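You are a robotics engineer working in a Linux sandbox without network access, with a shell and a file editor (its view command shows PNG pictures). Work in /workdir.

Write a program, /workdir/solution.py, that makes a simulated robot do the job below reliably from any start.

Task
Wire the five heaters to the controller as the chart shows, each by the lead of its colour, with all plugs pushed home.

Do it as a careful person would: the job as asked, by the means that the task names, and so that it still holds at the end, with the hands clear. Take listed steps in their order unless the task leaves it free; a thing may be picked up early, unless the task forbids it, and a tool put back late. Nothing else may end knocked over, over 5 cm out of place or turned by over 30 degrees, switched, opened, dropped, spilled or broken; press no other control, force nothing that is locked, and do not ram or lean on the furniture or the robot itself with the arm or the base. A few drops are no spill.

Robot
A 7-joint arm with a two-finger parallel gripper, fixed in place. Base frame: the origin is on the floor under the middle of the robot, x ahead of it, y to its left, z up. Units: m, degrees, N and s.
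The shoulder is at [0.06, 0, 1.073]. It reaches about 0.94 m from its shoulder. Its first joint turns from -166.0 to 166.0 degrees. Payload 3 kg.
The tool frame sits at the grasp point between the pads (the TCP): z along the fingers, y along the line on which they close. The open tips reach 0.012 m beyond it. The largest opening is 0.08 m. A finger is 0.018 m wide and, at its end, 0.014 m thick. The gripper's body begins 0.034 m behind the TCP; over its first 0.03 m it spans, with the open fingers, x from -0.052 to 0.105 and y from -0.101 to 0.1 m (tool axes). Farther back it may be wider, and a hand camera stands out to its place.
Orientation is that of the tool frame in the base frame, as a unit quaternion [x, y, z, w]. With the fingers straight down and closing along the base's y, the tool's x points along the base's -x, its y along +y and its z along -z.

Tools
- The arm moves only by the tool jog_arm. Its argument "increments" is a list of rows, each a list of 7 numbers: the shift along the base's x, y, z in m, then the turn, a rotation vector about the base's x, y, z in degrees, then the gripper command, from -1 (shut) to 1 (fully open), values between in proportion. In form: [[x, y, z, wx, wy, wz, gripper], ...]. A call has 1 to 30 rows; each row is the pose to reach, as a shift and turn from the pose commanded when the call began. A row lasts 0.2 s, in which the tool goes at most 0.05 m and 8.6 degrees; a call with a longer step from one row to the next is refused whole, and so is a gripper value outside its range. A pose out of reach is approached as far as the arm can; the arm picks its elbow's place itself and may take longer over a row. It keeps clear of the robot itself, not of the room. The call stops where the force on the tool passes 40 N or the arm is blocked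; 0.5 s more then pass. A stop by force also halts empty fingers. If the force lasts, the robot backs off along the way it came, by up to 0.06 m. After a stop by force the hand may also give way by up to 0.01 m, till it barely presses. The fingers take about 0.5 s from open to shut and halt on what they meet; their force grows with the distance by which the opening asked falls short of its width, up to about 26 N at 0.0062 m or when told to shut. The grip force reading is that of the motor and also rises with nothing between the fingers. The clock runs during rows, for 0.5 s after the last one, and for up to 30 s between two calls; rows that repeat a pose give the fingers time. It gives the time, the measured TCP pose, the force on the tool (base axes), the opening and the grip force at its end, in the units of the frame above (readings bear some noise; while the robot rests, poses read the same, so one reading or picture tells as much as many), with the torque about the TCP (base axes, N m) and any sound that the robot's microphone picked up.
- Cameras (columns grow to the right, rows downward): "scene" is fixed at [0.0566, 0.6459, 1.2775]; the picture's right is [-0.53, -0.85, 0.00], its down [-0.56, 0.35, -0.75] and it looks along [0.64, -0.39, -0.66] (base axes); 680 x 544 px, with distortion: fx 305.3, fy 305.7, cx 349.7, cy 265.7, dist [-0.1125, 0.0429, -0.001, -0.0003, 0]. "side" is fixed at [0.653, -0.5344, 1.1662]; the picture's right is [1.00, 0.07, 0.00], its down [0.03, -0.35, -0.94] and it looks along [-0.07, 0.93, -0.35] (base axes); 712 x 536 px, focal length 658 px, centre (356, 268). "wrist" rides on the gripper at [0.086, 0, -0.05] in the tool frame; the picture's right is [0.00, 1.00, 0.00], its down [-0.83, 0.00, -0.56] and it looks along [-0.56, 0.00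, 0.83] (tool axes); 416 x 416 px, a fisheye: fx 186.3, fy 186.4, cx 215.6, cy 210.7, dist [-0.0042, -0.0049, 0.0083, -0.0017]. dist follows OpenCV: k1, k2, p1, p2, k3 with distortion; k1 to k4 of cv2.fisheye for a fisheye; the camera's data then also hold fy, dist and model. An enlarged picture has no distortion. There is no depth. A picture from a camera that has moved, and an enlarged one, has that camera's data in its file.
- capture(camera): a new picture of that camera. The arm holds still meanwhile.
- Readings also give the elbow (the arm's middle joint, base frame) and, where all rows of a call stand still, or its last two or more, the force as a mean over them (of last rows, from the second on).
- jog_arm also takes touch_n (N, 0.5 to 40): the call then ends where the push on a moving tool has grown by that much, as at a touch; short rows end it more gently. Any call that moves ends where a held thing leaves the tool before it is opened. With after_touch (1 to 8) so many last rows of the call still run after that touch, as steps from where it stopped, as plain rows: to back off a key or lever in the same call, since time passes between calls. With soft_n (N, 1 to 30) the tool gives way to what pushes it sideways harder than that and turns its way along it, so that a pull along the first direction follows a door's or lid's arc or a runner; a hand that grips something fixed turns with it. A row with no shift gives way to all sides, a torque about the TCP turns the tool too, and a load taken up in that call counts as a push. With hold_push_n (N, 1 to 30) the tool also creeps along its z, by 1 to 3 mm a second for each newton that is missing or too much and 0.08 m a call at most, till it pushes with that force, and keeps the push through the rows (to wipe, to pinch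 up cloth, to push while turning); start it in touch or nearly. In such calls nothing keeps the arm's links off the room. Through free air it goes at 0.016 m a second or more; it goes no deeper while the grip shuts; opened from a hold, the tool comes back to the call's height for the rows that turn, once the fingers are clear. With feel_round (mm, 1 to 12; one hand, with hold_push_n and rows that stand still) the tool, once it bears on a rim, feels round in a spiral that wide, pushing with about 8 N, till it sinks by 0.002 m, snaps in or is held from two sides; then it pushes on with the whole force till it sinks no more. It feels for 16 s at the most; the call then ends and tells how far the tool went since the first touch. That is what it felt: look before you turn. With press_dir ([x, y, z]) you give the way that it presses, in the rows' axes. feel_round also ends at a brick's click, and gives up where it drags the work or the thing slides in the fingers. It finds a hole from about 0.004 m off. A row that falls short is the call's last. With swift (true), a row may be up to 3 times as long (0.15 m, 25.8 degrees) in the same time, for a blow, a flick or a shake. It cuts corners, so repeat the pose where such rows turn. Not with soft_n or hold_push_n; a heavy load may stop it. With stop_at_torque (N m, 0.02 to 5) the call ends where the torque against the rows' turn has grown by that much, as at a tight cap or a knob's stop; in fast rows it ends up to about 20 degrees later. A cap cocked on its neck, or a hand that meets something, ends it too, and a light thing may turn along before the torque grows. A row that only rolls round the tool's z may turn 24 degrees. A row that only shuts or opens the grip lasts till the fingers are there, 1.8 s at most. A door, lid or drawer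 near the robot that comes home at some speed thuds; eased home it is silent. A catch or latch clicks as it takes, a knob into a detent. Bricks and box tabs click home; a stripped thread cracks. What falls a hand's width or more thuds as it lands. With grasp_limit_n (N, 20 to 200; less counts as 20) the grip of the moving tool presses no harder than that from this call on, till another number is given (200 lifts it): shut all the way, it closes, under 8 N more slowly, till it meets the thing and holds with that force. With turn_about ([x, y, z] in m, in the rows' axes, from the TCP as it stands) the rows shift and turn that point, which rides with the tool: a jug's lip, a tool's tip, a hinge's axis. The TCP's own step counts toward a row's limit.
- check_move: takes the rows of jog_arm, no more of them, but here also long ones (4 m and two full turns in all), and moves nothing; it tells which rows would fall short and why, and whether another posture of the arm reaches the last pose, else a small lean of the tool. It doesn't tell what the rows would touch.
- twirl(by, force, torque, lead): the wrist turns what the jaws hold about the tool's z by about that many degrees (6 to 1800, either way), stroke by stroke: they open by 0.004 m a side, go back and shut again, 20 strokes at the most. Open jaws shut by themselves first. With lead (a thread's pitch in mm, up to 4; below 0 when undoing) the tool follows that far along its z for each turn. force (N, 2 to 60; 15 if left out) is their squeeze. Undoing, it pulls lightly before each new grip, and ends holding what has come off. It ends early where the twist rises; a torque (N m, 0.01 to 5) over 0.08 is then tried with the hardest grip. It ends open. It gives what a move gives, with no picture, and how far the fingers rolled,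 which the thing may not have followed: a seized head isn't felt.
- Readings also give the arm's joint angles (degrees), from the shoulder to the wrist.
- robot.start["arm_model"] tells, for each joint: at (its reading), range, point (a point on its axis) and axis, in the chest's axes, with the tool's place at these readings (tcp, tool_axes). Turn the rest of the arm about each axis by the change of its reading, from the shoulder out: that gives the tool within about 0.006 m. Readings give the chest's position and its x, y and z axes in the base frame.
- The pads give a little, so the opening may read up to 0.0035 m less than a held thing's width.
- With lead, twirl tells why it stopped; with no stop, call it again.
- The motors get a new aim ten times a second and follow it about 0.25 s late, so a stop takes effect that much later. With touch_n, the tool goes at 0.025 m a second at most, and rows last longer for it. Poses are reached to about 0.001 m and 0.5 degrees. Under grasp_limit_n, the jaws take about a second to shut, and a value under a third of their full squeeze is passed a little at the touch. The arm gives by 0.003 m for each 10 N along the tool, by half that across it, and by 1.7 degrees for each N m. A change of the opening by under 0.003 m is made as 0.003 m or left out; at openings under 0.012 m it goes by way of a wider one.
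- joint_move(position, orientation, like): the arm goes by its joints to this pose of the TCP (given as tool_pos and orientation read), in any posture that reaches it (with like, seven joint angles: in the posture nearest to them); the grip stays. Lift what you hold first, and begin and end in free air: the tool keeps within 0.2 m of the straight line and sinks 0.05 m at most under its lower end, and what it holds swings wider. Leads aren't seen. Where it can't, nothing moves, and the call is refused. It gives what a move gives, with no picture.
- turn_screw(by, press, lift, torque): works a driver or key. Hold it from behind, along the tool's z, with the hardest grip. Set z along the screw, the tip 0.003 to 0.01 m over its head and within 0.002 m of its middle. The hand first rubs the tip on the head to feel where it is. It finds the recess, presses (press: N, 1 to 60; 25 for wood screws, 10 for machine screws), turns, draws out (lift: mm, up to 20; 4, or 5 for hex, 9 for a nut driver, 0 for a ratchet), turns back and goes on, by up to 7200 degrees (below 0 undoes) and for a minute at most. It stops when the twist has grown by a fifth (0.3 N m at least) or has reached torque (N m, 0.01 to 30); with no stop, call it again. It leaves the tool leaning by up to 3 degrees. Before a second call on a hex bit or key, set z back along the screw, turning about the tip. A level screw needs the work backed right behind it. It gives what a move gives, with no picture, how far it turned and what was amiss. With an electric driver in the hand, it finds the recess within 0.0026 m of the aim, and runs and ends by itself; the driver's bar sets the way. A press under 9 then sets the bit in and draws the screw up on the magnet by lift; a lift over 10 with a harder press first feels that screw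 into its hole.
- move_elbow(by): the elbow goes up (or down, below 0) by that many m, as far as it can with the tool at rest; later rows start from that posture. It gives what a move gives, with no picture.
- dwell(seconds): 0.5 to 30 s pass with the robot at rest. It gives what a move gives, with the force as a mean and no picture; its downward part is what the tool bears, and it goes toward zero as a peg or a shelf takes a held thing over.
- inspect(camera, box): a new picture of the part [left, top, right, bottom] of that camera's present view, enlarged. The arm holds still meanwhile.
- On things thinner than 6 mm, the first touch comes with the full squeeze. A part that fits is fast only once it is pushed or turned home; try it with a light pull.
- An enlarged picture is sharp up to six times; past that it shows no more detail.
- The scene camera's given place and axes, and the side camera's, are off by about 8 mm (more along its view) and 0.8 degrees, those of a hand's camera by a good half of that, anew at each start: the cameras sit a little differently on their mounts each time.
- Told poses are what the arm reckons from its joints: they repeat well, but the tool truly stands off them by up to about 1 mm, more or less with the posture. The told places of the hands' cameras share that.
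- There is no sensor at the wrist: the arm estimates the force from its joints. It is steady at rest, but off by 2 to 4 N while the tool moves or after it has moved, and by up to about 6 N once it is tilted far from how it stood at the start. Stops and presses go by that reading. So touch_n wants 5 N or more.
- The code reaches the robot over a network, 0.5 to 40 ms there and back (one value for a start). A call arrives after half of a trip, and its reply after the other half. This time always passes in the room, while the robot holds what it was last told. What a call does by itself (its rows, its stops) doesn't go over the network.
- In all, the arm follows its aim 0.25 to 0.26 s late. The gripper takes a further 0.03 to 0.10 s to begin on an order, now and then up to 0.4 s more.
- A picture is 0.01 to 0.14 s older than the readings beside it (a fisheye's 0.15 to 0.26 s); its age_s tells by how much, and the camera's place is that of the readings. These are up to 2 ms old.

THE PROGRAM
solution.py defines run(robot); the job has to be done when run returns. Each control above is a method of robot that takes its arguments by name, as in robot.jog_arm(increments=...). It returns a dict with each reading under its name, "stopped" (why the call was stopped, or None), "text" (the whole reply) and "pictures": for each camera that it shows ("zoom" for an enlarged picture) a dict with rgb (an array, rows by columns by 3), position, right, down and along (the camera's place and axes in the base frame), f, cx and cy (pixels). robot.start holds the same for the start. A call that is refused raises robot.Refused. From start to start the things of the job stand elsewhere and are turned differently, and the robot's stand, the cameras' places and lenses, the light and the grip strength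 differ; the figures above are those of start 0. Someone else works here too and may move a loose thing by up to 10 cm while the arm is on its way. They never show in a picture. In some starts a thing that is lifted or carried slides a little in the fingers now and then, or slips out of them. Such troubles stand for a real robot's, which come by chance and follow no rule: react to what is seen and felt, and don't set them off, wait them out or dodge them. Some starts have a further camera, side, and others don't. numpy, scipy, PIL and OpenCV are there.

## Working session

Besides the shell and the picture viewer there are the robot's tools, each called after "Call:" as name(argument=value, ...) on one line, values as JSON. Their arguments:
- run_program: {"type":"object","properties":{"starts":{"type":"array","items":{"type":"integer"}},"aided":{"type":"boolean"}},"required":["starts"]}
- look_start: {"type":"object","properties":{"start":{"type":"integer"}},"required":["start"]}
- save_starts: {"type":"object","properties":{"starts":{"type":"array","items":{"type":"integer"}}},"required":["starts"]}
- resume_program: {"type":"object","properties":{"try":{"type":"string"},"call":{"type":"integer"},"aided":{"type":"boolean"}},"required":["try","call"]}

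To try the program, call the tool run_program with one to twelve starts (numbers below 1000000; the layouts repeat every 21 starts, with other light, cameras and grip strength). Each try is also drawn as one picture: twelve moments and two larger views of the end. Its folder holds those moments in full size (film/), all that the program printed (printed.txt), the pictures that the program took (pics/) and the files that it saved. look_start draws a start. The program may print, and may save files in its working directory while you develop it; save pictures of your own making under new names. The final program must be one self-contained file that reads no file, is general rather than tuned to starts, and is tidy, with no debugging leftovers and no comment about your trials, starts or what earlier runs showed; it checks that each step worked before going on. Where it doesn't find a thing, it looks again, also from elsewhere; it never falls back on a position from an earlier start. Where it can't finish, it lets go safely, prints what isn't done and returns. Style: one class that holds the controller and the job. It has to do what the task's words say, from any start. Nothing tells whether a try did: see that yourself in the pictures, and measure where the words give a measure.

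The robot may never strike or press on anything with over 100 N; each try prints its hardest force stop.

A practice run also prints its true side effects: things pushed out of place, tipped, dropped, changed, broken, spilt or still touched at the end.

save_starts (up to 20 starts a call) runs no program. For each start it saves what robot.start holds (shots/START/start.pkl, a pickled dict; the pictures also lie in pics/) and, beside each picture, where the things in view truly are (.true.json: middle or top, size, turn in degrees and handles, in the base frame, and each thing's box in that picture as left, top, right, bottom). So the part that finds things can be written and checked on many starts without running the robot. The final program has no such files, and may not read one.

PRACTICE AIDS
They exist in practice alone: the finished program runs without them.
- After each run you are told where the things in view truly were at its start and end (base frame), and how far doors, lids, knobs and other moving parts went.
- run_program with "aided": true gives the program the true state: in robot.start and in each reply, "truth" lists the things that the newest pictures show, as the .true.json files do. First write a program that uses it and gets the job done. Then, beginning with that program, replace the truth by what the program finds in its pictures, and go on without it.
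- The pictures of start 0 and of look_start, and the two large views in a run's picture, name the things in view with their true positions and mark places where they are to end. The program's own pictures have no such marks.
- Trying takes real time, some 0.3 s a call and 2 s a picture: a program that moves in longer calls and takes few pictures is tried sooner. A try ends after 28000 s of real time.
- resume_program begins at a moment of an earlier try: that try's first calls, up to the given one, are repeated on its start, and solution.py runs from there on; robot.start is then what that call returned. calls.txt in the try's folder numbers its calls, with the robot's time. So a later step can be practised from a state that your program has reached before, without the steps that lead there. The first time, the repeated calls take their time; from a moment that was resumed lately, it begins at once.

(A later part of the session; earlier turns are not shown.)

View /workdir/m.jpg

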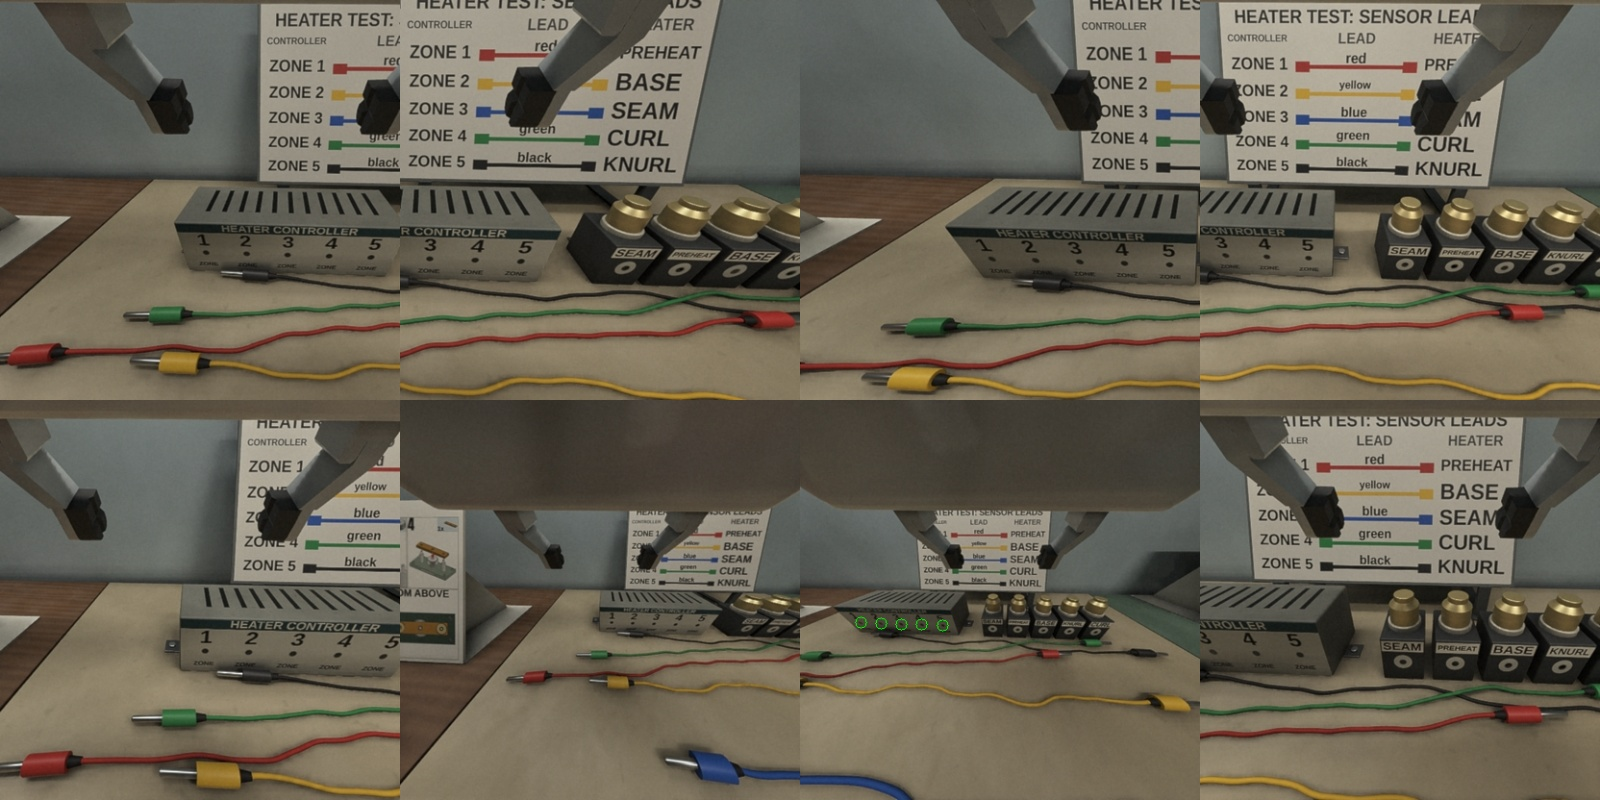

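```bash
cd /workdir && cat dev/p1_head.py
```

```text
"""Wire five heaters to a controller with patch leads, as a chart shows."""
import itertools
from contextlib import suppress
from functools import partial
from types import SimpleNamespace as Record

import cv2
import numpy as np
from scipy.optimize import least_squares, linear_sum_assignment
from scipy.spatial.transform import Rotation

UP = np.array([0.0, 0.0, 1.0])
COLOURS = ("red", "yellow", "green", "blue", "black")
# Log RGB, less its mean, of the first four of them against the bench top.
TINTS = np.array([[0.59, -0.33, -0.26], [0.33, 0.19, -0.52], [-0.36, 0.33, 0.03], [-0.57, -0.09, 0.66]])
SIDES = ("controller", "heaters")
MOST_STEPS = 80
USUAL_BENCH_HEIGHT = 0.73   # only aims the first look; the height is measured afterwards

# The hand camera's place and axes (right, down, along) in the tool frame.
LENS = np.array([0.086, 0.0, -0.05])
LENS_AXES = np.array([[0.0, 1.0, 0.0], [-0.8266, 0.0, -0.5628], [-0.5628, 0.0, 0.8266]])

# A plug: barrel, metal pin ahead of it, black sleeve behind it. Lengths in m.
BARREL_R, BARREL_L = 0.0075, 0.032
PIN_R, PIN_L = 0.003, 0.030
SLEEVE_R, SLEEVE_L = 0.0045, 0.010
CABLE_R, CABLE_L = 0.002, 0.52
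HOLE_R, RING_R = 0.0035, 0.0097
HEATER_SOCKET_HEIGHT, CASE_HEIGHT, HEATER_HEIGHT = 0.030, 0.078, 0.098

FINGER_REACH = 0.012        # of the finger tips beyond the TCP
LEAN = 23                   # of the fingers towards a held plug's pin, so that the hand clears the heaters
CARRY_HEIGHT = 0.078        # of the TCP over the bench


class Trouble(Exception):
    """A step did not work."""


# ---------------------------------------------------------------- geometry

def unit(v):
    v = np.asarray(v, float)
    return v / np.linalg.norm(v, axis=-1, keepdims=True)


def level(v):
    """The horizontal unit vector that v points along."""
    return unit([v[0], v[1], 0.0])


def turned(v, degrees, axis=UP):
    return Rotation.from_rotvec(np.asarray(axis) * degrees, degrees=True).apply(v)


def angle_between(a, b):
    """The turn about the vertical from a to b, in degrees."""
    return np.degrees(np.arctan2(a[0] * b[1] - a[1] * b[0], a[0] * b[0] + a[1] * b[1]))


def hand_axes(heading, lean):
    """Tool axes with the camera looking along heading and the fingers leaning that way."""
    ahead = level(heading)
    c, s = np.cos(np.radians(lean)), np.sin(np.radians(lean))
    x, z = -c * ahead - s * UP, s * ahead - c * UP
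    return np.column_stack([x, np.cross(z, x), z])


def grid(origin, ex, ey, xs, ys):
    """Points of a plane as an array of rows (ys) by columns (xs) by 3."""
    return origin + np.asarray(xs)[None, :, None] * ex + np.asarray(ys)[:, None, None] * ey


def combinations(*values):
    return np.array(list(itertools.product(*values)), float)


def span(half, step):
    n = int(round(half / step))
    return np.arange(-n, n + 1) * step


# ---------------------------------------------------------------- pictures

def as_view(picture):
    return Record(rgb=picture["rgb"], place=np.array(picture["position"], float),
                  axes=np.array([picture[k] for k in ("right", "down", "along")], float),
                  f=np.array([picture["f"], picture.get("fy", picture["f"])]),
                  centre=np.array([picture["cx"], picture["cy"]]),
                  model=picture.get("model"), dist=picture.get("dist"))


def changed(record, **fields):
    return Record(**{**vars(record), **fields})


def remounted(view, mount):
    """A hand camera's view, with the shift and turn of its mount (camera axes) put right."""
    return changed(view, place=view.place + mount[:3] @ view.axes,
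                   axes=Rotation.from_rotvec(mount[3:]).as_matrix() @ view.axes)


def project(view, points):
    local = (np.asarray(points) - view.place) @ view.axes.T
    xy, z = local[..., :2], local[..., 2:]
    if view.model == "fisheye":
        r = np.linalg.norm(xy, axis=-1, keepdims=True) + 1e-12
        t = np.arctan2(r, z)
        xy = xy * t * np.polyval([*view.dist[3::-1], 1.0], np.minimum(t * t, 1.6)) / r
    else:
        xy = xy / np.maximum(z, 1e-3)
        if view.model:
            r2 = np.minimum((xy * xy).sum(-1, keepdims=True), 2.5)
            xy = xy * (1 + view.dist[0] * r2 + view.dist[1] * r2 * r2)
    return xy * view.f + view.centre


def rays(view, pixels):
    """Lines of sight of an enlarged (undistorted) picture."""
    xy = (np.asarray(pixels, float) - view.centre) / view.f
    return unit(np.concatenate([xy, np.ones_like(xy[..., :1])], -1) @ view.axes)


def on_plane(view, pixels, origin, normal):
    d = rays(view, pixels)
    return view.place + d * (((origin - view.place) @ normal) / (d @ normal))[..., None]


def triangulate(sightings):
    """The point nearest to the lines of sight of (view, pixel) pairs."""
    across = [np.eye(3) - np.outer(rays(v, px), rays(v, px)) for v, px in sightings]
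    return np.linalg.solve(sum(across), sum(a @ v.place for a, (v, _) in zip(across, sightings)))


def lookup(image, pixels):
    """Image values at pixels, an array of rows by columns by 2."""
    pixels = np.asarray(pixels, np.float32)
    return cv2.remap(image, pixels[..., 0], pixels[..., 1], cv2.INTER_LINEAR,
                     borderMode=cv2.BORDER_REPLICATE)


def inside(view, pixels):
    size = np.array(view.rgb.shape[1::-1])
    seen = ((pixels >= 0) & (pixels <= size - 1)).all(-1)
    if view.model == "fisheye":
        seen &= np.linalg.norm(pixels - view.centre, axis=-1) < 0.47 * size.min()
    return seen


def rectify(view, points):
    """The picture as it falls on a grid of points, and which of them it covers."""
    pixels = project(view, points)
    return lookup(view.rgb.astype(np.float32), pixels), inside(view, pixels)


def peaks(score, least, apart):
    """Local maxima of a score map as rows of (column, row, value), the best first."""
    top = cv2.dilate(score, np.ones((2 * apart + 1,) * 2, np.uint8))
    found = []
    for y, x in zip(*np.nonzero((score >= top) & (score > least))):
        if 0 < y < score.shape[0] - 1 and 0 < x < score.shape[1] - 1:
            shift = [0.5 * (a - c) / min(a - 2 * b + c, -1e-9)
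                     for a, b, c in (score[y, x - 1:x + 2], score[y - 1:y + 2, x])]
            found.append((x + shift[0], y + shift[1], score[y, x]))
    return np.array(sorted(found, key=lambda p: -p[2])).reshape(-1, 3)


def correlate(image, pattern):
    """Normalised correlation with an odd-sized pattern, at the image's own size."""
    rows, columns = pattern.shape[0] // 2, pattern.shape[1] // 2
    padded = cv2.copyMakeBorder(image, rows, rows, columns, columns, cv2.BORDER_REPLICATE)
    return cv2.matchTemplate(padded, pattern.astype(np.float32), cv2.TM_CCOEFF_NORMED)


# ---------------------------------------------------------------- finding the bench and sockets

def find_strands(view):
    """Long, thin red, green or blue lines on a light ground."""
    step = 0.003
    points = grid(USUAL_BENCH_HEIGHT * UP, *np.eye(3)[:2], span(1.1, step), span(1.1, step))
    image, seen = rectify(view, points)
    if not seen.any():
        return []
    ground = cv2.medianBlur(image.astype(np.uint8), 15).astype(np.float32)
    tint = np.log(cv2.GaussianBlur(image, (0, 0), 0.8) + 8) - np.log(ground + 8)
    light = seen & (ground.mean(2) > 0.5 * np.percentile(image.mean(2)[seen], 97))
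    strands = []
    for own, others in ((0, [1, 2]), (1, [0]), (2, [0])):
        mask = (light & (tint[..., own] > tint[..., others].max(2) + 0.07)
                & (tint[..., own] > tint.max(2) - 0.01) & (tint[..., others].mean(2) < -0.1))
        _, labels, boxes, _ = cv2.connectedComponentsWithStats(cv2.dilate(mask.astype(np.uint8), np.ones((6, 6))))
        for k, length in enumerate(np.hypot(boxes[:, 2], boxes[:, 3]) * step):
            if 0.38 < length < 0.8 and boxes[k, 4] * step ** 2 / length < 0.04:
                line = points[labels == k]
                way = np.linalg.svd(line - line.mean(0), full_matrices=False)[2][0]
                strands.append(Record(colour=own, length=length, middle=line.mean(0), way=way))
    return strands


def find_bundle(strands):
    """The middle of strands that pass for leads lying side by side, and the way across them
    that points away from the robot; None if there are none."""
    bundles = [[s for s in strands if abs(s.way @ first.way) > 0.93 and np.linalg.norm(s.middle - first.middle) < 0.28]
               for first in strands]
    bundles = [b for b in bundles if len({s.colour for s in b}) > 1 or max(s.length for s in b) > CABLE_L + 0.09]
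    if not bundles:
        return None
    bundle = max(bundles, key=lambda bundle: sum(s.length for s in bundle))
    middle = np.median([s.middle for s in bundle], axis=0)
    across = [np.cross(UP, s.way) for s in bundle]
    return middle, level(sum(a * np.sign(a @ middle) for a in across))


def socket_pattern(step, ringed):
    """A socket face-on: a dark hole in a light plate, or in a light ring on black."""
    r = np.hypot(*np.meshgrid(*[span(0.012 if ringed else 0.007, step)] * 2))
    light = np.clip((r - HOLE_R) / step + 0.5, 0, 1)
    if ringed:
        light *= np.clip((RING_R - r) / step + 0.5, 0, 1)
    return cv2.GaussianBlur(light.astype(np.float32), (0, 0), 0.0004 / step + 0.3)


def find_socket_row(view, near, inward, ringed):
    """Pixels of five evenly spaced sockets, left to right, on a face about at near."""
    step, right = 0.0008, np.cross(inward, UP)
    points = grid(near, right, UP, span(0.45, step), span(0.13, step))
    image, seen = rectify(view, points)
    grey = image.mean(2)
    rings, holes = (np.max([correlate(grey, socket_pattern(step / scale, kind))
                            for scale in (0.7, 0.85, 1.0, 1.2, 1.45)], 0) for kind in (True, False))
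    score = rings if ringed else holes * (cv2.dilate(rings, np.ones((5, 5), np.uint8)) < 0.6)
    spots = peaks((score * seen).astype(np.float32), 0.6, 8)[:40]
    if len(spots) < 5:
        return None
    pixels = project(view, lookup(points.astype(np.float32), spots[None, :, :2])[0])
    flat = on_plane(view, pixels, near, UP)
    best, best_score = None, 0.0
    for a, b in itertools.permutations(range(len(spots)), 2):
        row = flat[b] - flat[a]
        if 0.13 < row @ right < 0.32 and abs(row @ inward) < 0.45 * (row @ right):
            off = np.linalg.norm(flat[a] + np.linspace(0, 1, 5)[:, None, None] * row - flat, axis=2)
            members = off.argmin(1)
            if off.min(1).max() < 0.005 and spots[members, 2].sum() > best_score:
                best, best_score = pixels[members], spots[members, 2].sum()
    return best


def triangulate_row(sightings):
    """Five level, evenly spaced sockets that two (view, pixels) sightings agree on, or None."""
    for pair in itertools.combinations(sightings, 2):
        if np.linalg.norm(pair[0][0].place - pair[1][0].place) > 0.05:
            row = np.array([triangulate([(view, pixels[k]) for view, pixels in pair]) for k in range(5)])
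            steps = np.diff(row, axis=0)
            if (max(np.abs(project(view, row) - pixels).max() for view, pixels in pair) < 3
                    and np.abs(steps - steps.mean(0)).max() < 0.005 and np.ptp(row[:, 2]) < 0.012
                    and 0.04 < np.linalg.norm(steps.mean(0)) < 0.07):
                return row
    return None


def find_socket(view, near, inward, ringed, within):
    """The pixel of the socket that lies within that distance of near, or None."""
    step = 0.00025
    offsets = span(within + 0.012, step)
    points = grid(near, np.cross(inward, UP), UP, offsets, offsets)
    image, seen = rectify(view, points)
    close = np.linalg.norm(points - near, axis=2) < within + 0.001
    spots = peaks(correlate(image.mean(2), socket_pattern(step, ringed)), 0.72, 8)
    for x, y, _ in spots:
        if (close & seen)[int(y), int(x)]:
            return project(view, near + (x - len(offsets) // 2) * step * np.cross(inward, UP)
                           + (y - len(offsets) // 2) * step * UP)
    return None


def fit_mount(sightings, points):
    """The hand camera's mounting error and the points, from (view, index, pixel) sightings."""
    def residuals(x):
        moved = points + x[6:].reshape(-1, 3)
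        misses = [project(remounted(view, x[:6]), moved[k]) - pixel for view, k, pixel in sightings]
        return np.concatenate([*misses, 0.3 * x[:3] / 0.004, 0.3 * x[3:6] / 0.008])

    fit = least_squares(residuals, np.zeros(6 + points.size), x_scale=1e-3, loss="soft_l1", f_scale=0.7)
    return fit.x[:6], points + fit.x[6:].reshape(-1, 3), np.median(np.abs(fit.fun))
```

```bash
cd /workdir && sed -n 1,400p dev/p2_arm.py
```

```text
class Wiring:
    """The arm's controller and the wiring job.

    Places on the bench are (right, inward, up) from the foot of the controller's middle socket.
    An end is a lead's colour and a side: 0 for the controller, 1 for the heater.
    """

    def __init__(self, robot):
        self.robot = robot
        self.reading = robot.start
        self.grip = 1.0
        self.settled = True
        self.snapped = False
        self.fisheye = as_view(robot.start["pictures"]["wrist"])
        self.mount = np.zeros(6)
        self.origin = self.right = self.inward = self.rows = None
        self.ground = self.edges = self.scene = self.reach = None
        self.sockets, self.seated = {}, set()
        self.attempts, self.tried = [], []
        self.setbacks = 0       # failed steps in a row
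        self.in_doubt = False   # whether the seated plugs need a look
        self.held = None

    # ------------------------------------------------------------ moving

    @property
    def tcp(self):
        return np.array(self.reading["tool_pos"], float)

    @property
    def axes(self):
        return Rotation.from_quat(self.reading["orientation"]).as_matrix()

    def place(self, right, inward, up=0.0):
        return self.origin + right * self.right + inward * self.inward + up * UP

    def on_bench(self, points):
        return (points - self.origin) @ np.column_stack([self.right, self.inward, UP])

    def turn_to(self, axes):
        return Rotation.from_matrix(axes @ self.axes.T).as_rotvec(degrees=True)

    def listen(self):
        """A plug snaps as it goes home and pops as it is pulled out."""
        sounds = " ".join(line for line in self.reading["text"].splitlines() if line.startswith("heard"))
        self.snapped |= "snap" in sounds
        self.in_doubt |= "pop" in sounds

    def jog(self, shift=(0, 0, 0), turn=(0, 0, 0), step=0.035, rest=0, **options):
        """Shift and turn the tool in even rows. With options, tells whether they ended the move."""
        change = np.concatenate([shift, turn]).astype(float)
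        count = max(1, int(np.ceil(max(np.linalg.norm(shift) / step, np.linalg.norm(turn) / 7.5))))
        calls = -(-count // (30 - rest))
        count = -(-count // calls)
        rows = [[*map(float, change * k / count / calls), self.grip] for k in range(1, count + 1)]
        for _ in range(calls):
            self.reading = self.robot.jog_arm(increments=rows + rows[-1:] * rest, **options)
            self.listen()
            if self.reading["stopped"]:
                self.settled = False
                if not options:
                    raise Trouble("the arm was " + self.reading["stopped"])
                return True
        self.settled = rest >= 2 and "out of reach" not in self.reading["text"]
        return False

    def move(self, place, axes, within=0.005, **options):
        """Go to a pose. While a lead is held, a pull on it ends the move."""
        guard = {"touch_n": 14} if self.held is not None and "touch_n" not in options else {}
        if self.jog(place - self.tcp, self.turn_to(axes), **options, **guard):
            if guard:
                raise Trouble("the lead was caught or lost on the way")
        elif np.linalg.norm(place - self.tcp) > within:
            raise Trouble("the arm fell short")

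    def rise(self):
        missing = CARRY_HEIGHT - self.on_bench(self.tcp)[2]
        if missing > 0.005:
            self.move(self.tcp + missing * UP, self.axes, within=0.02, step=0.02)

    def set_gap(self, gap, now=True):
        self.grip = float(np.clip(gap / 0.04 - 1, -1, 1))
        if now:
            self.jog(rest=2)

    def reaches(self, place, axes):
        row = [*map(float, place - self.tcp), *map(float, self.turn_to(axes)), self.grip]
        return "would fall short" not in self.robot.check_move(increments=[row])["text"]

    # ------------------------------------------------------------ looking

    def enlarge(self, points):
        """An enlarged picture from the hand camera that takes in these points."""
        if not self.settled:
            self.reading, self.settled = self.robot.dwell(seconds=0.5), True
        lens = remounted(changed(self.fisheye, place=self.tcp + self.axes @ LENS,
                                 axes=LENS_AXES @ self.axes.T), self.mount)
        pixels = project(lens, np.reshape(points, (-1, 3)))
        size = self.fisheye.rgb.shape[0]
        half = np.clip(np.ptp(pixels, axis=0).max() / 2 + 2, 24, size / 3)
        middle = np.clip((pixels.min(0) + pixels.max(0)) / 2, half, size - half)
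        box = [int(round(edge)) for edge in (*(middle - half), *(middle + half))]
        reply = self.robot.inspect(camera="wrist", box=box)
        return remounted(as_view(reply["pictures"]["zoom"]), self.mount)

    def close_up(self, centre, size):
        return with_shares(self.enlarge(centre + size * np.concatenate([np.eye(3), -np.eye(3)])), self.ground)

    def aim(self, target, heading, lean, distance):
        """Put the hand camera at that distance, with the target on its axis."""
        axes = hand_axes(heading, lean)
        self.move(target - axes @ (LENS + distance * LENS_AXES[2]), axes, within=0.15, rest=2)

    def face(self, bearing):
        """Swing the hand round the robot, high over the benches, and look outwards and down."""
        present = angle_between([1, 0, 0], self.tcp)
        for heading in np.linspace(present, bearing, 2 + int(abs(bearing - present) / 30)):
            ahead = turned([1, 0, 0], heading)
            self.move(0.48 * ahead + (USUAL_BENCH_HEIGHT + 0.34) * UP, hand_axes(ahead, 0), within=0.2, rest=2)

    def unwind(self):
        """Bring the elbow back upright where the arm has wound itself up. The hand has to be in free air."""
        joints = list(self.reading["joint angles"])
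        if abs(joints[2]) > 12:
            joints[0], joints[2], joints[4] = float(angle_between([1, 0, 0], self.tcp)), 0, 0
            with suppress(self.robot.Refused):
                self.reading = self.robot.joint_move(position=self.reading["tool_pos"],
                                                     orientation=self.reading["orientation"], like=joints)
                self.note("unwind", self.reading["joint angles"], self.on_bench(self.tcp), self.reading["clock"])

    # ------------------------------------------------------------ surveying

    def find_leads_roughly(self):
        """Yields where the leads seem to lie: by the first pictures, then by a look round with the hand."""
        strands = [s for picture in self.robot.start["pictures"].values() for s in find_strands(as_view(picture))]
        bearing = angle_between([1, 0, 0], self.tcp)
        looks = list(range(-105, 106, 35))
        while True:
            bundle = find_bundle(strands)
            if bundle is not None:
                yield bundle
                strands = []
            if not looks:
                return
            hint = np.median([angle_between([1, 0, 0], s.middle) for s in strands] or [bearing])
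            looks.sort(key=lambda look: abs(look - hint))
            self.face(looks.pop(0))
            strands += find_strands(as_view(self.robot.capture(camera="wrist")["pictures"]["wrist"]))

    def find_rows_roughly(self, middle, inward):
        """The controller's and the heaters' sockets to about 1 cm, by triangulation."""
        right = np.cross(inward, UP)
        near = middle + 0.19 * inward + 0.03 * UP
        seen = ([], [])
        for aside, lean, distance in ((-0.07, 22, 0.36), (0.07, 22, 0.36), (-0.18, 25, 0.33), (0.18, 25, 0.33),
                                      (0.0, 15, 0.42), (-0.25, 18, 0.3), (0.25, 18, 0.3)):
            self.aim(near + aside * right, inward, lean, distance)
            for side in (-1, 1):
                view = self.enlarge(grid(near + 0.16 * side * right, right, UP, (-0.24, 0.24), (-0.05, 0.05)))
                for ringed, sightings in enumerate(seen):
                    pixels = find_socket_row(view, near, inward, ringed)
                    if pixels is not None:
                        sightings.insert(0, (view, pixels))
            rows = [triangulate_row(sightings) for sightings in seen]
            if all(row is not None for row in rows):
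                between = rows[1][2] - rows[0][2]
                if abs(between[2]) < 0.025 and np.linalg.norm(between) > 0.25:
                    return rows
        raise Trouble("the sockets were not found")

    def measure_rows(self, rows):
        """Measure the sockets from several sides, which also tells how the camera is mounted."""
        self.mount, sightings = np.zeros(6), []
        for ringed, row in enumerate(rows):
            right = level(row[4] - row[0])
            inward = np.cross(UP, right)
            for swing, lean, aside in ((0, 25, 0), (-38, 30, 0), (0, 15, -0.075),
                                       (0, -10, 0), (0, 15, 0.075), (38, 5, 0)):
                self.aim(row[2] + aside * right, turned(inward, swing), lean, 0.215)
                view = self.enlarge(grid(row[2], right, UP, (-0.135, 0.135), (-0.02, 0.04)))
                for k, socket in enumerate(row):
                    pixel = find_socket(view, socket, inward, ringed, 0.018)
                    if pixel is not None:
                        sightings.append((view, 5 * ringed + k, pixel))
        if min(sum(s[1] == k for s in sightings) for k in range(10)) < 3:
            raise Trouble("a socket could not be measured")
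        mount, sockets, miss = fit_mount(sightings, np.concatenate(rows))
        if miss > 1.0:
            raise Trouble("the views of the sockets do not agree")
        self.mount, self.rows = mount, sockets.reshape(2, 5, 3)
        self.right = level(sum(row[4] - row[0] for row in self.rows))
        self.inward = np.cross(UP, self.right)
        self.origin = np.append(self.rows[0, 2, :2], self.rows[1, :, 2].mean() - HEATER_SOCKET_HEIGHT)

    def read_chart(self, aside):
        """Which two sockets each lead joins, from the chart and the labels over the sockets."""
        labels = {}
        for side in (1, 0):
            self.aim(self.rows[side, 2] + aside * self.right, self.inward, 27, 0.21)
            view = self.enlarge(grid(self.rows[side, 2], self.right, UP, (-0.14, 0.14), (0, 0.035)))
            labels[side] = [label_above(view, socket, self.right, side == 0) for socket in self.rows[side]]
        behind = self.rows.mean((0, 1)) + 0.19 * self.inward + 0.15 * UP
        self.aim(behind + aside * self.right, self.inward, 42, 0.45)
        colours, *printed = zip(*chart_rows(self.enlarge(grid(behind, self.right, UP, (-0.25, 0.25), (-0.13, 0.13)))))
        self.sockets = {(colour, side): self.rows[side, k] for side in (0, 1)
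                        for colour, k in zip(colours, pair_up(printed[side], labels[side]))}

    def survey(self):
        for middle, inward in self.find_leads_roughly():
            with suppress(Trouble):
                self.measure_rows(self.find_rows_roughly(middle, inward))
                break
        else:
            raise Trouble("the sockets were not found")
        for aside in (0.0, 0.025, -0.025, 0.05, -0.05):
            with suppress(Trouble):
                return self.read_chart(aside)
        raise Trouble("the chart could not be read")

    def look_over_bench(self):
        """Map the leads from above and find the loose plugs. After setbacks the viewpoints vary."""
        swing, lean = ((0, -8), (0, -8), (20, -18), (-20, 0))[self.setbacks % 4]
        self.rise()
        self.set_gap(0.08, now=False)
        ends = self.on_bench(self.rows.reshape(-1, 3))[:, 0]
        stations = np.linspace(ends.min() - 0.04, ends.max() + 0.02, 3)
        views = {}
        for station in stations[::1 if self.on_bench(self.tcp)[0] < stations[1] else -1]:
            middle = self.place(station, -0.125)
            self.aim(middle, turned(self.inward, swing), lean, 0.33)
            views[station] = self.enlarge(grid(middle, self.right, self.inward, (-0.18, 0.18), (-0.18, 0.14)))
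        self.unwind()
        along = np.arange(stations[0] - 0.22, stations[-1] + 0.22, 0.001)
        points = grid(self.place(0, 0, BARREL_R), self.right, self.inward, along, np.arange(-0.34, 0.004, 0.001))
        nearest = np.abs(along[:, None] - stations).argmin(1)
        image = np.concatenate([rectify(views[s], points[:, nearest == k])[0] for k, s in enumerate(stations)], 1)
        right, inward, _ = self.on_bench(points).transpose(2, 0, 1)
        if self.ground is None:
            self.ground = np.median(image[(inward > -0.2) & (inward < -0.03)], axis=0)
            logs = np.log(image / self.ground + 0.04)
            top = (np.ptp(logs, axis=2) < 0.15) & (logs.mean(2) > -0.5)
            gaps = np.array([along[0], *along[top.mean(0) < 0.25], along[-1]])
            self.edges = Record(front=inward[top.mean(1) > 0.4].min(), left=gaps[gaps < ends.min()].max(),
                                right=gaps[gaps > ends.max()].min())
        shares = colour_shares(image / self.ground)
        outside = np.max([self.edges.left - right, right - self.edges.right, self.edges.front - inward], 0)
        shares[outside > 0.04] = 0
        shares[(outside > -0.003) | (inward > -0.008), -1] = 0
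        maps = by_colour(shares)
        plugs = [plug for colour in COLOURS for plug in self.name_ends(colour, find_plugs(points, maps, colour))]
        cables = cable_maps(points, image / self.ground, plugs)
        cables[(outside > -0.01) | (inward > -0.02)] = 0
        self.scene = Record(points=points, maps=maps, cables=by_colour(cables), views=views, plugs=plugs)

    def name_ends(self, colour, plugs):
        """The loose ones among a colour's plugs, each with the end that it is to be."""
        open_ends = [(colour, side) for side in (0, 1) if (colour, side) not in self.seated]
        taken = [self.sockets[colour, side] for side in (0, 1) if (colour, side) in self.seated]
        plugs = [p for p in plugs if all(np.linalg.norm((p.centre - s)[:2]) > 0.03 for s in taken)][:len(open_ends)]
        cost = np.array([[np.sum((p.centre - self.sockets[end]) ** 2) for end in open_ends] for p in plugs])
        if not plugs:
            return []
        return [changed(plugs[i], end=open_ends[k], measured=False) for i, k in zip(*linear_sum_assignment(cost))]

    def feel_bench(self):
        """Touch a bare spot of the bench: how far the finger tips reach, by the camera's heights."""
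        patch = combinations(span(0.021, 0.003), span(0.021, 0.003), [0])
        spots = [self.place(right, inward) for right, inward in combinations(np.arange(0.1, 0.4, 0.02), np.arange(-0.2, -0.1, 0.01))]
        spot = min(spots, key=lambda spot: self.clutter(spot + patch) + (self.plug_overlap(spot + patch) > 0))
        self.reach = FINGER_REACH
        self.set_gap(0, now=False)
        self.move(spot + 0.04 * UP, hand_axes(self.inward, 0))
        self.move(spot + 0.02 * UP, self.axes, step=0.01)
        if self.jog(-0.016 * UP, step=0.002, touch_n=5) and abs(self.on_bench(self.tcp)[2] - FINGER_REACH) < 0.004:
            self.reach = self.on_bench(self.tcp)[2]
        self.note("reach", round(self.reach, 4), self.clutter(spot + patch))
        self.rise()

    def look_closely(self, plug, grip):
        """Measure a plug from just above a grip on it, together with the picture from above."""
        self.set_gap(grip.gap, now=False)
        self.move(grip.tcp + 0.065 * UP, grip.axes, rest=2)
        above = min(self.scene.views.items(), key=lambda v: abs(v[0] - self.on_bench(plug.centre)[0]))[1]
        views = [self.close_up(plug.centre, 0.035), with_shares(above, self.ground)]
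        sight = (above.place - plug.centre) / (above.place - plug.centre)[2]
        start = plug.centre + (BARREL_R - self.on_bench(plug.centre)[2]) * sight
        fits = [fit_barrel(views, plug.colour, start + up * sight, level(plug.axis), (0.004, 0.004, 1e-6, 0.15, 1e-5 + 10 * up))
                for up in (0, 0.002, 0.004, 0.007, 0.012)]
        centre, axis, support = max(fits, key=lambda fit: fit[2][0] + 0.5 * fit[2][1] - 40 * fit[0][2])
        self.note("close", plug.colour, views, centre, axis, support)
        if support[0] < 0.4 or support[1] < 0.2 or not sleeve_shows(views[0], centre, axis):
            raise Trouble(f"the {plug.colour} plug is not where it was seen")
        plug.centre, plug.axis, plug.measured = centre, axis, True

    def note(self, *what):
        pass

    # ------------------------------------------------------------ planning grips

    def home_of(self, end):
        return Record(colour=end[0], end=end, centre=self.sockets[end] - BARREL_L / 2 * self.inward, axis=self.inward)

    def plug_of(self, end):
        """That end's plug, or None if it is loose and was not seen."""
        if end in self.seated:
            return self.home_of(end)
        return next((plug for plug in self.scene.plugs if plug.end == end), None)

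    def fixed_overlap(self, points):
        """How deep the points dip into the controller, the heaters or what stands beside the bench."""
        right, inward, up = self.on_bench(points).T
        first, last = np.sort(self.on_bench(self.rows.reshape(-1, 3))[:, 0])[[0, -1]]
        row = (right > first - 0.04) & (right < last + 0.03)
        beside = (right < self.edges.left - 0.03) | (right > self.edges.right + 0.03) | (inward > 0.11)
        tops = np.select([beside, row & (inward > 0.008), row & (inward > -0.002)],
                         [0.2, HEATER_HEIGHT, CASE_HEIGHT], -1)
        return (tops - up).max()

    def plug_overlap(self, points, spared=None):
        others = [p for p in self.scene.plugs if p.end != spared] + [self.home_of(end) for end in self.seated]
        return max([(top_of(p, points) - points[:, 2]).max() for p in others], default=-1)

    def cover(self, points, share):
        """How much of the points a colour map covers."""
        pixels = (self.on_bench(points) - self.on_bench(self.scene.points[0, 0]))[None, :, :2] / 0.001
        return lookup(share, pixels).mean()

    def clutter(self, points, spared=None):
        return sum(self.cover(points, self.scene.maps[colour]) for colour in COLOURS if colour != spared)

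    def rated(self, grip, plug):
        """The grip with what obstacles add to its cost."""
        points = grip.tcp + hand_points(grip.width, grip.gap) @ grip.axes.T
        overlap = self.plug_overlap(points, None if grip.kind == "cable" else plug.end)
        margin = 0.003 * (grip.kind == "barrel" and not plug.measured) * self.inward
        blocked = (overlap > 0.003 or self.fixed_overlap(points + margin) > 0
                   or abs(angle_between(self.inward, -grip.axes[:, 0])) > 140)
        return changed(grip, cost=np.inf if blocked else grip.cost + 700 * max(overlap, 0))

    def barrel_grips(self, plug):
        """Grips across the barrel with the pin ahead, fit for plugging it in."""
        frame, grips = frame_about(plug.axis), []
        axes = hand_axes(plug.axis, LEAN + np.clip(np.degrees(plug.axis[2]), -8, 5))
        for back, gap, high in itertools.product((0.003, 0.007), (0.028, 0.022), (False, True)):
            spot = plug.centre - back * plug.axis
            sides = np.arange(0.011, gap / 2 + 0.015, 0.002)
            if high or self.clutter(spot + combinations(span(0.006, 0.003), [*sides, *-sides], [0]) @ frame) < 0.04:
                over = spot + combinations(span(0.012, 0.002), (-0.003, 0, 0.003), [0]) @ frame
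                cost = 1.0 * high + 20 * max(self.clutter(over, plug.colour) - 0.03, 0) + 40 * (back + 0.028 - gap)
                grips.append(self.rated(Record(kind="barrel", tcp=spot + (self.reach - (0.001 if high else 0.004)) * UP,
                                               axes=axes, gap=gap, width=2 * BARREL_R, depths=[0],
                                               early=0.002 if high else 0.004, cost=cost), plug))
        return grips

    def lengthwise_grips(self, plug):
        """Grips on the barrel's two faces, which need no room beside the plug."""
        frame, grips = frame_about(plug.axis), []
        over = self.clutter(plug.centre + combinations(span(0.034, 0.002), (-0.003, 0.003), [0]) @ frame, plug.colour)
        slope = Rotation.align_vectors(plug.axis, level(plug.axis))[0].as_matrix()
        doubt = min(self.on_bench(plug.centre)[2] - BARREL_R, 0.004)    # a plug that seems raised may lie flat
        for way, lean, aside, skew in itertools.product((1, -1), (5, 18, 22, 27, 31), (-0.003, 0, 0.004, 0.007), (0, -8, 8)):
            heading = turned(way * frame[1], skew)
            axes = slope @ hand_axes(heading, lean)
            # A leaning finger that touches the pin rolls the plug away, so it stays a little higher.
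            tip, best_aside = (SLEEVE_R + 0.0002, -0.002) if lean > 10 else (PIN_R + 0.0005, 0)
            cost = (0.5 + 0.02 * lean + 100 * abs(aside - best_aside) + 0.08 * abs(skew) + 4 * over
                    + abs(angle_between(self.inward, heading)) / 90)
            grips.append(self.rated(Record(kind="lengthwise", axes=axes, gap=BARREL_L + 0.01, width=BARREL_L,
                                           tcp=plug.centre + axes @ [aside, 0, -self.reach - tip],
                                           depths=[doubt, doubt + 0.002], early=0.004, cost=cost), plug))
        return grips

    def cable_grips(self, plug):
        """Grips on the cable where it lies flat, the nearer to the plug the better."""
        grips = []
        for spot, way in self.cable_of(plug.colour):
            near = spot + combinations(span(0.009, 0.003), span(0.021, 0.003), [0]) @ frame_about(way)
            cost = 2.5 + 15 * np.linalg.norm(spot - plug.centre) + 30 * self.clutter(near, plug.colour)
            cost += sum(2 for earlier in self.tried if np.linalg.norm(earlier - spot) < 0.02)
            for heading, lean in itertools.product((way, -way), (0, 15)):
                low = self.reach * np.cos(np.radians(lean)) + 0.009 * np.sin(np.radians(lean))
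                turn = abs(angle_between(self.inward, heading))
                grips.append(self.rated(Record(kind="cable", tcp=spot + (low - BARREL_R + 0.001) * UP, gap=0.02,
                                               axes=hand_axes(heading, lean), width=2 * CABLE_R, depths=[0.002],
                                               early=0.006, cost=cost + 0.02 * lean + turn / 180), plug))
        return grips

    def cable_of(self, colour):
        raised = [self.sockets[end] for end in self.seated if end[0] == colour]
        return [(spot, way) for spot, way in find_cable(self.scene.points, self.scene.cables[colour])
                if all(np.linalg.norm(spot - socket) > 0.13 for socket in raised)]

    def best_of(self, grips):
        """The cheapest grip that the arm can reach, or None."""
        usable = sorted((grip for grip in grips if np.isfinite(grip.cost)), key=lambda grip: grip.cost)
        return next((grip for grip in usable[:30] if self.reaches(grip.tcp, grip.axes)), None)

    def outwards(self, end, point):
```

```bash
cd /workdir && sed -n 400,780p dev/p2_arm.py
```

```text
    def outwards(self, end, point):
        """How far a point lies beyond that end's socket, counted away from the other row."""
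        return (point - self.sockets[end]) @ self.right * np.sign((self.rows[end[1], 2] - self.rows.mean((0, 1))) @ self.right)

    def nuisance(self, plug, mate):
        """What a loose plug in that place, and its cable, would cost the other loose plugs."""
        cost = 0
        for other in self.scene.plugs:
            if other.colour != plug.colour:
                along, aside, _ = np.abs(frame_about(other.axis) @ (plug.centre - other.centre))
                cost += 1.5 * (along < 0.055 and aside < 0.04)
                if mate is not None:
                    cable = root_of(plug) + np.arange(0, 0.2, 0.01)[:, None] * unit(mate.centre - plug.centre)
                    cost += 1.5 * (np.linalg.norm(cable - other.centre, axis=1).min() < 0.025)
        return cost

    def has_room(self, point):
        """Whether the hand may set something down there."""
        right, inward, _ = self.on_bench(point)
        return (self.edges.left + 0.06 < right < self.edges.right - 0.06 and self.edges.front + 0.05 < inward < -0.06
                and np.linalg.norm(point[:2]) < np.linalg.norm(self.rows[..., :2], axis=-1).max() - 0.04)

    def resting_place(self, plug, trail):
        """A clear place near a plug from which it can be taken by its barrel. A plug that trails
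        that far behind the hand comes to point back the way that it came."""
        mate, towards = self.plug_of(other_end(plug.end)), angle_between(plug.axis, self.inward)
        body = combinations(np.arange(-0.04, 0.05, 0.005), span(0.01, 0.005), [-BARREL_R])
        places = []
        for right, inward, turn in combinations(self.on_bench(plug.centre)[0] + span(0.24, 0.02),
                                                np.arange(-0.065, self.edges.front, -0.01), (0,) if trail else (0, 20, 60)):
            centre = self.place(right, inward, BARREL_R)
            distance = np.linalg.norm(centre - plug.centre)
            if distance < 0.03 or turn > abs(towards) or not self.has_room(centre):
                continue
            axis = level(plug.centre - centre) if trail else turned(level(plug.axis), turn * np.sign(towards))
            there, hand = changed(plug, centre=centre, axis=axis), centre - trail * axis
            if not self.has_room(hand):
                continue
            under = centre + body @ frame_about(axis)
            cost = (6 * distance + 0.01 * turn + 0.03 * max(abs(angle_between(axis, self.inward)) - 100, 0)
                    + 6 * self.clutter(under, plug.colour) + 5 * (self.plug_overlap(under, plug.end) > 0)
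                    + (20 if trail else 200) * max(inward + 0.135, 0) + self.nuisance(there, mate))
            if plug.end not in self.next_ends():
                cost += 100 * max(0.01 - self.outwards(plug.end, centre), 0)
            if mate is not None and mate.end in self.seated:
                cost += 300 * max(np.linalg.norm(hand - root_of(mate)) + trail - CABLE_L, 0)
            elif mate is not None:
                cost += 10 * abs(np.linalg.norm(centre - mate.centre) - np.linalg.norm(plug.centre - mate.centre))
            places.append((cost, there))
        best, best_cost = None, np.inf
        for cost, there in sorted(places, key=lambda place: place[0]):
            if cost < best_cost:
                cost += min(5, *(grip.cost for grip in self.barrel_grips(there)))
                if cost < best_cost:
                    best, best_cost = there, cost
        if best is None:
            raise Trouble("there is no clear place on the bench")
        return best

    # ------------------------------------------------------------ handling plugs

    def holds(self, width):
        return width - 0.0035 < self.reading["finger_gap"] < width + 0.001

    def sink_to(self, place, axes):
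        """Come down on a pose, the last of the way slowly; tells whether a touch ended it sooner."""
        return any(self.jog(place + above * UP - self.tcp, self.turn_to(axes), step=step, touch_n=6)
                   for above, step in ((0.004, 0.004), (0, 0.001)) if self.tcp[2] > place[2] + above)

    def take(self, grip):
        """Come down on a grip and shut the fingers; where they pass over the thing, once more a little lower."""
        self.set_gap(grip.gap, now=False)
        self.move(grip.tcp + 0.024 * UP, grip.axes, step=0.015, rest=1)
        for depth in grip.depths:
            touched = self.sink_to(grip.tcp - depth * UP, grip.axes)
            if self.tcp[2] > grip.tcp[2] + grip.early:
                raise Trouble("something is under the fingers")
            if touched:
                self.jog(0.0007 * UP)
            self.held = changed(grip, tcp=self.tcp, axes=self.axes)
            self.set_gap(0)
            if self.holds(grip.width):
                return
            self.let_go()
            if touched:
                break
        raise Trouble("the fingers did not take hold")

    def check_hold(self):
        if not self.holds(self.held.width):
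            raise Trouble("the lead slipped in the fingers")

    def let_go(self):
        gap, self.held = self.held.gap, None
        self.set_gap(gap)

    def carry(self, place, axes):
        """Lift what is held and bring it over that pose of the TCP."""
        self.rise()
        self.move(np.append(place[:2], self.tcp[2]), axes, within=0.02, step=0.02)

    def lay_down(self, height):
        """Sink to that height, or until something is touched, and let go."""
        self.jog(min(height - self.tcp[2], 0) * UP, step=0.004, touch_n=6)
        self.let_go()

    def refined(self, plug, grip):
        """The best grip of the same kind after a close look at the plug."""
        self.look_closely(plug, grip)
        grip = self.best_of(self.barrel_grips(plug) if grip.kind == "barrel" else self.lengthwise_grips(plug))
        if grip is None:
            raise Trouble(f"there is no grip on the {plug.colour} plug")
        return grip

    def shift_plug(self, plug, grip):
        """Move a plug to a clear place."""
        trail = 0
        if grip.kind == "cable":
            self.tried.append(np.append(grip.tcp[:2], self.origin[2] + BARREL_R))
            trail = np.linalg.norm(grip.tcp - plug.centre)
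            trail *= trail > 0.08
            self.move(grip.tcp + 0.075 * UP, grip.axes)
        else:
            grip = self.refined(plug, grip)
        there = self.resting_place(plug, trail)
        self.note("shift", plug, grip, there)
        self.take(grip)
        if trail:
            turn, place = np.eye(3), np.append((there.centre - trail * there.axis)[:2], self.held.tcp[2])
        else:
            turn = Rotation.from_rotvec(angle_between(plug.axis, there.axis) * UP, degrees=True).as_matrix()
            place = there.centre + turn @ (self.held.tcp - plug.centre)
        self.carry(place, turn @ self.held.axes)
        self.lay_down(place[2])
        self.get_clear(CARRY_HEIGHT)

    def measure_held(self, plug, socket):
        """The held plug's middle and axis in the tool frame, seen against the bench top."""
        self.rise()
        above = self.place(self.on_bench(0.9 * socket + 0.1 * self.rows.mean((0, 1)))[0], -0.145, CARRY_HEIGHT)
        self.move(above, hand_axes(self.inward, -5), within=0.06, step=0.02)
        self.check_hold()
        carried = self.axes @ self.held.axes.T
        centre, axis = self.tcp + carried @ (plug.centre - self.held.tcp), carried @ plug.axis
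        view = self.close_up(centre, 0.02)
        fits = [fit_barrel([view], plug.colour, centre + along * axis, turned(axis, tilt, self.axes[:, 1]),
                           (0.004, 0.001, 0.003, 0.03, 0.15)) for along, tilt in combinations((0, -0.006, 0.006), (0, -12, 12))]
        centre, axis, (support,) = max(fits, key=lambda fit: fit[2][0])
        self.note("held", plug.colour, [view], centre, axis, [support])
        if support < 0.3 or not sleeve_shows(view, centre, axis):
            raise Trouble(f"the {plug.colour} plug does not sit right in the fingers")
        return (centre - self.tcp) @ self.axes, axis @ self.axes

    def enter(self, plug):
        """Bring the pin into its socket as far as it goes lightly; gives its depth."""
        socket = self.sockets[plug.end]
        centre, axis = self.measure_held(plug, socket)
        tip = centre + (BARREL_L / 2 + PIN_L) * axis
        axes = hand_axes(self.inward, LEAN)
        axes = Rotation.align_vectors(self.inward, axes @ axis)[0].as_matrix() @ axes
        lean = np.degrees(np.arcsin(axes[:, 2] @ self.inward))
        if not LEAN - 6 < lean < LEAN + 12 or centre @ axis < -0.006:
            raise Trouble(f"the {plug.colour} plug sits askew in the fingers")
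        self.move(socket - 0.035 * self.inward - 0.007 * UP - axes @ tip, axes, step=0.02, rest=2)
        view = self.close_up(socket, 0.02)
        pixel = find_socket(view, socket, self.inward, False, 0.004)
        self.note("socket", view, socket, pixel, lean)
        if pixel is not None:
            socket = on_plane(view, pixel, socket, self.inward)
        self.move(socket - 0.012 * self.inward - axes @ tip, axes, step=0.01)
        self.check_hold()
        self.move(socket - 0.006 * self.inward - axes @ tip, axes, step=0.004)
        self.move(socket + 0.01 * self.inward - axes @ tip, axes, step=0.002, touch_n=6)
        self.note("touch", self.on_bench(self.tcp + self.axes @ tip)[1])
        self.jog(rest=2, hold_push_n=8, feel_round=4, press_dir=[float(x) for x in self.inward])
        self.note("felt", self.on_bench(self.tcp + self.axes @ tip)[1])
        return self.on_bench(self.tcp + self.axes @ tip)[1]

    def push_home(self):
        """Push a started plug in, with a fresh grip further back where it stalls; tells whether it snapped home."""
        for force in (26, 30, 34):
            if force > 26:
                self.set_gap(0.022)
                self.jog(min(-0.03 - self.on_bench(self.tcp)[1], 0) * self.inward, step=0.004, touch_n=8)
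                self.set_gap(0)
            if not self.holds(2 * BARREL_R):
                return False
            self.jog((-0.005 - self.on_bench(self.tcp)[1]) * self.inward, step=0.0015, touch_n=force, soft_n=3)
            self.note("push", self.on_bench(self.tcp)[1], self.snapped)
            if self.snapped:
                return True
        return False

    def leave_socket(self):
        self.let_go()
        self.jog(0.045 * UP - 0.03 * self.inward, step=0.015)
        self.get_clear(0.15)

    def back_out(self):
        """Draw a held plug clear of the sockets."""
        _, inward, up = self.on_bench(self.tcp)
        if self.held.kind == "barrel" and inward > -0.08 and 0.025 < up < CARRY_HEIGHT - 0.02:
            self.jog(-(inward + 0.085) * self.inward, step=0.006, touch_n=38)

    def plug_in(self, plug, grip):
        grip = self.refined(plug, grip)
        self.note("grip", plug, grip)
        self.take(grip)
        for _ in range(3):
            self.snapped = False
            home = self.enter(plug) > 0.015 and (self.snapped or self.push_home())
            if home or not self.holds(2 * BARREL_R):    # a plug that is lost here may have stayed in the socket
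                self.seated.add(plug.end)
                self.in_doubt |= not home
                return self.leave_socket()
            self.back_out()
        raise Trouble(f"the {plug.colour} plug did not go home")

    def press_again(self, plug):
        """Take a plug that has backed out of its socket a little, and push it home."""
        axes = hand_axes(self.inward, LEAN)
        grip = Record(kind="barrel", tcp=plug.centre - 0.003 * self.inward + 0.0085 * UP, axes=axes, gap=0.028,
                      width=2 * BARREL_R, depths=[0], early=0.004)
        self.set_gap(grip.gap, now=False)
        self.move(grip.tcp + 0.05 * UP - 0.02 * self.inward, axes)
        self.take(grip)
        self.snapped = False
        self.push_home()
        self.leave_socket()

    def get_clear(self, height):
        """Lift the empty hand. Where a lead hangs on it, sink again and step aside."""
        for aside in (0.02, -0.04, 0.05, -0.06, 0):
            start = self.tcp
            if not self.jog(max(height - self.on_bench(start)[2], 0.001) * UP, step=0.01, touch_n=9):
                return
            self.jog(start - self.tcp, step=0.01, touch_n=6)
            self.jog(0.008 * UP + aside * self.axes[:, 1] * [1, 1, 0], step=0.01, touch_n=6)

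    def free_hand(self, height=0.16):
        """Put what is held back where it was taken, as far as it goes there, and lift the hand."""
        failures = (Trouble, self.robot.Refused)
        if self.held is not None:
            with suppress(*failures):
                self.back_out()
                if self.reading["finger_gap"] > 0.001:
                    self.carry(self.held.tcp, self.held.axes)
            with suppress(*failures):
                self.lay_down(self.held.tcp[2] if self.reading["finger_gap"] > 0.001 else self.tcp[2])
        with suppress(*failures):
            self.get_clear(height)

    # ------------------------------------------------------------ the job

    def next_ends(self):
        """Each row is filled from the other row outwards, so that no plug has to pass over a plugged lead."""
        waiting = sorted(self.sockets.keys() - self.seated,
                         key=lambda end: abs((self.sockets[end] - self.rows.mean((0, 1))) @ self.right))
        return [end for k, end in enumerate(waiting) if all(earlier[1] != end[1] for earlier in waiting[:k])]

    def stand_in(self, end):
        """For a plug that is out of sight: the far end of what shows of its cable, or None."""
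        cable = self.cable_of(end[0])
        if not cable:
            return None
        mate = self.plug_of(other_end(end)) or self.home_of(other_end(end))
        spot, way = max(cable, key=lambda c: np.linalg.norm(c[0] - mate.centre))
        way = way * np.sign(way @ (spot - mate.centre))
        return Record(colour=end[0], end=end, centre=spot + 0.06 * way, axis=way, measured=False)

    def lies_on(self, other, plug):
        """Whether another loose plug, or the cable near it, is in the way of a plug."""
        around = plug.centre + combinations(0.009 + span(0.021, 0.003), span(0.015, 0.003), [0]) @ frame_about(plug.axis)
        distance = np.linalg.norm(other.centre - plug.centre)
        return distance < 0.075 or (distance < 0.3 and self.cover(around, self.scene.cables[other.colour]) > 0.02)

    def options(self, end):
        """What would bring that end on: (cost, action, plug, kinds of grip)."""
        every = (self.barrel_grips, self.lengthwise_grips, self.cable_grips)
        plug = self.plug_of(end)
        if plug is None:
            plug = self.stand_in(end)
            return [] if plug is None else [(3, self.shift_plug, plug, [self.cable_grips])]
        others = [other for other in self.scene.plugs if other.colour != plug.colour]
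        in_front = [other for other in others if other.end[1] == end[1] and self.outwards(end, other.centre) < 0.04]
        return [(7 * bool(in_front), self.plug_in, plug, [self.barrel_grips]),
                (1.5 + 7 * bool(in_front), self.shift_plug, plug, every),
                *((0.5, self.shift_plug, other, every) for other in in_front),
                *((4, self.shift_plug, other, every) for other in others if self.lies_on(other, plug))]

    def weariness(self, attempt):
        """What the same attempt in the same place, and earlier shifts of that plug, add to its cost."""
        alike = [a for a in self.attempts if (a.action, a.end) == (attempt.action, attempt.end)]
        same = sum(a.kind == attempt.kind and np.linalg.norm(a.centre - attempt.centre) < 0.02 for a in alike)
        return 1.5 * same ** 2 + 0.5 * (len(alike) - same) ** 1.5

    def choose(self):
        """The cheapest thing to do next, as (attempt, plug, grip)."""
        choices = []
        for rank, end in enumerate(self.next_ends()):
            for cost, action, plug, kinds in self.options(end):
                for grips in filter(None, (kind(plug) for kind in kinds)):
                    attempt = Record(action=action.__name__, end=plug.end, centre=plug.centre, kind=grips[0].kind)
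                    choices.append((cost + 2 * rank + self.weariness(attempt), attempt, action, plug, grips))
        best = None
        for cost, attempt, action, plug, grips in sorted(choices, key=lambda c: c[0] + min(g.cost for g in c[4])):
            limit = np.inf if best is None else best[0] - cost
            grip = self.best_of([grip for grip in grips if grip.cost < limit])
            if grip is not None:
                best = (cost + grip.cost, attempt, partial(action, plug, grip))
        if best is None:
            raise Trouble("no lead can be taken")
        return best[1:]

    def inspect_home(self, end):
        """The plug in that socket as the hand camera shows it, or None."""
        home = self.home_of(end)
        view = self.close_up(home.centre - 0.008 * self.inward, 0.035)
        centre, axis, (support,) = max((fit_barrel([view], end[0], home.centre - out * self.inward, home.axis,
                                                   (0.004, 0.0002, 1e-5, 0.002, 1e-4))
                                        for out in (0, 0.007, 0.014, 0.021)), key=lambda fit: fit[2][0])
        self.note("home", end[0], [view], centre, axis, [support], (centre - home.centre) @ self.inward)
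        return changed(home, centre=centre) if support > 0.25 else None

    def check_row(self, side):
        """Look at a row's plugs: push home what has backed out, and count what is gone as loose."""
        missing, backed_out = {end for end in self.seated if end[1] == side}, []
        for lean, aside in ((-5, 0), (-15, 0.06), (-15, -0.06)):
            if missing:
                self.rise()
                self.set_gap(0.08, now=False)
                self.aim(self.rows[side, 2] - 0.02 * self.inward + aside * self.right, self.inward, lean, 0.23)
                found = [plug for plug in map(self.inspect_home, missing) if plug is not None]
                missing -= {plug.end for plug in found}
                backed_out += [p for p in found if (self.home_of(p.end).centre - p.centre) @ self.inward > 0.002]
        self.seated -= missing
        for plug in backed_out:
            self.press_again(plug)
        return not missing and not backed_out

    def step(self):
        """Do one piece of the job; tells whether all of it is done."""
        if self.in_doubt or len(self.seated) == len(self.sockets):
            in_order = all([self.check_row(1), self.check_row(0)])
            self.in_doubt = False
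            return in_order and len(self.seated) == len(self.sockets)
        self.look_over_bench()
        if self.reach is None:
            self.feel_bench()
        attempt, action = self.choose()
        self.attempts.append(attempt)
        action()
        return False

    def wire(self):
        for _ in range(MOST_STEPS):
            try:
                if self.step():
                    return
                self.setbacks = 0
            except (Trouble, self.robot.Refused) as trouble:
                print(f"Trying again: {trouble}.")
                self.setbacks += 1
                self.free_hand()
        raise Trouble("too many attempts failed")

    def run(self):
        try:
            self.survey()
            self.wire()
            print("All five heaters are wired as the chart shows, with every plug home.")
        except Exception as error:
            loose = [f"{colour} at the {SIDES[side]}" for colour in COLOURS for side in (0, 1)
                     if (colour, side) not in self.seated]
            print(f"Stopped: {error}. Not plugged in: {', '.join(loose) or 'none, but not all are seen to be home'}.")
        if self.origin is not None:
            self.free_hand(0.22)


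def run(robot):
    Wiring(robot).run()
```

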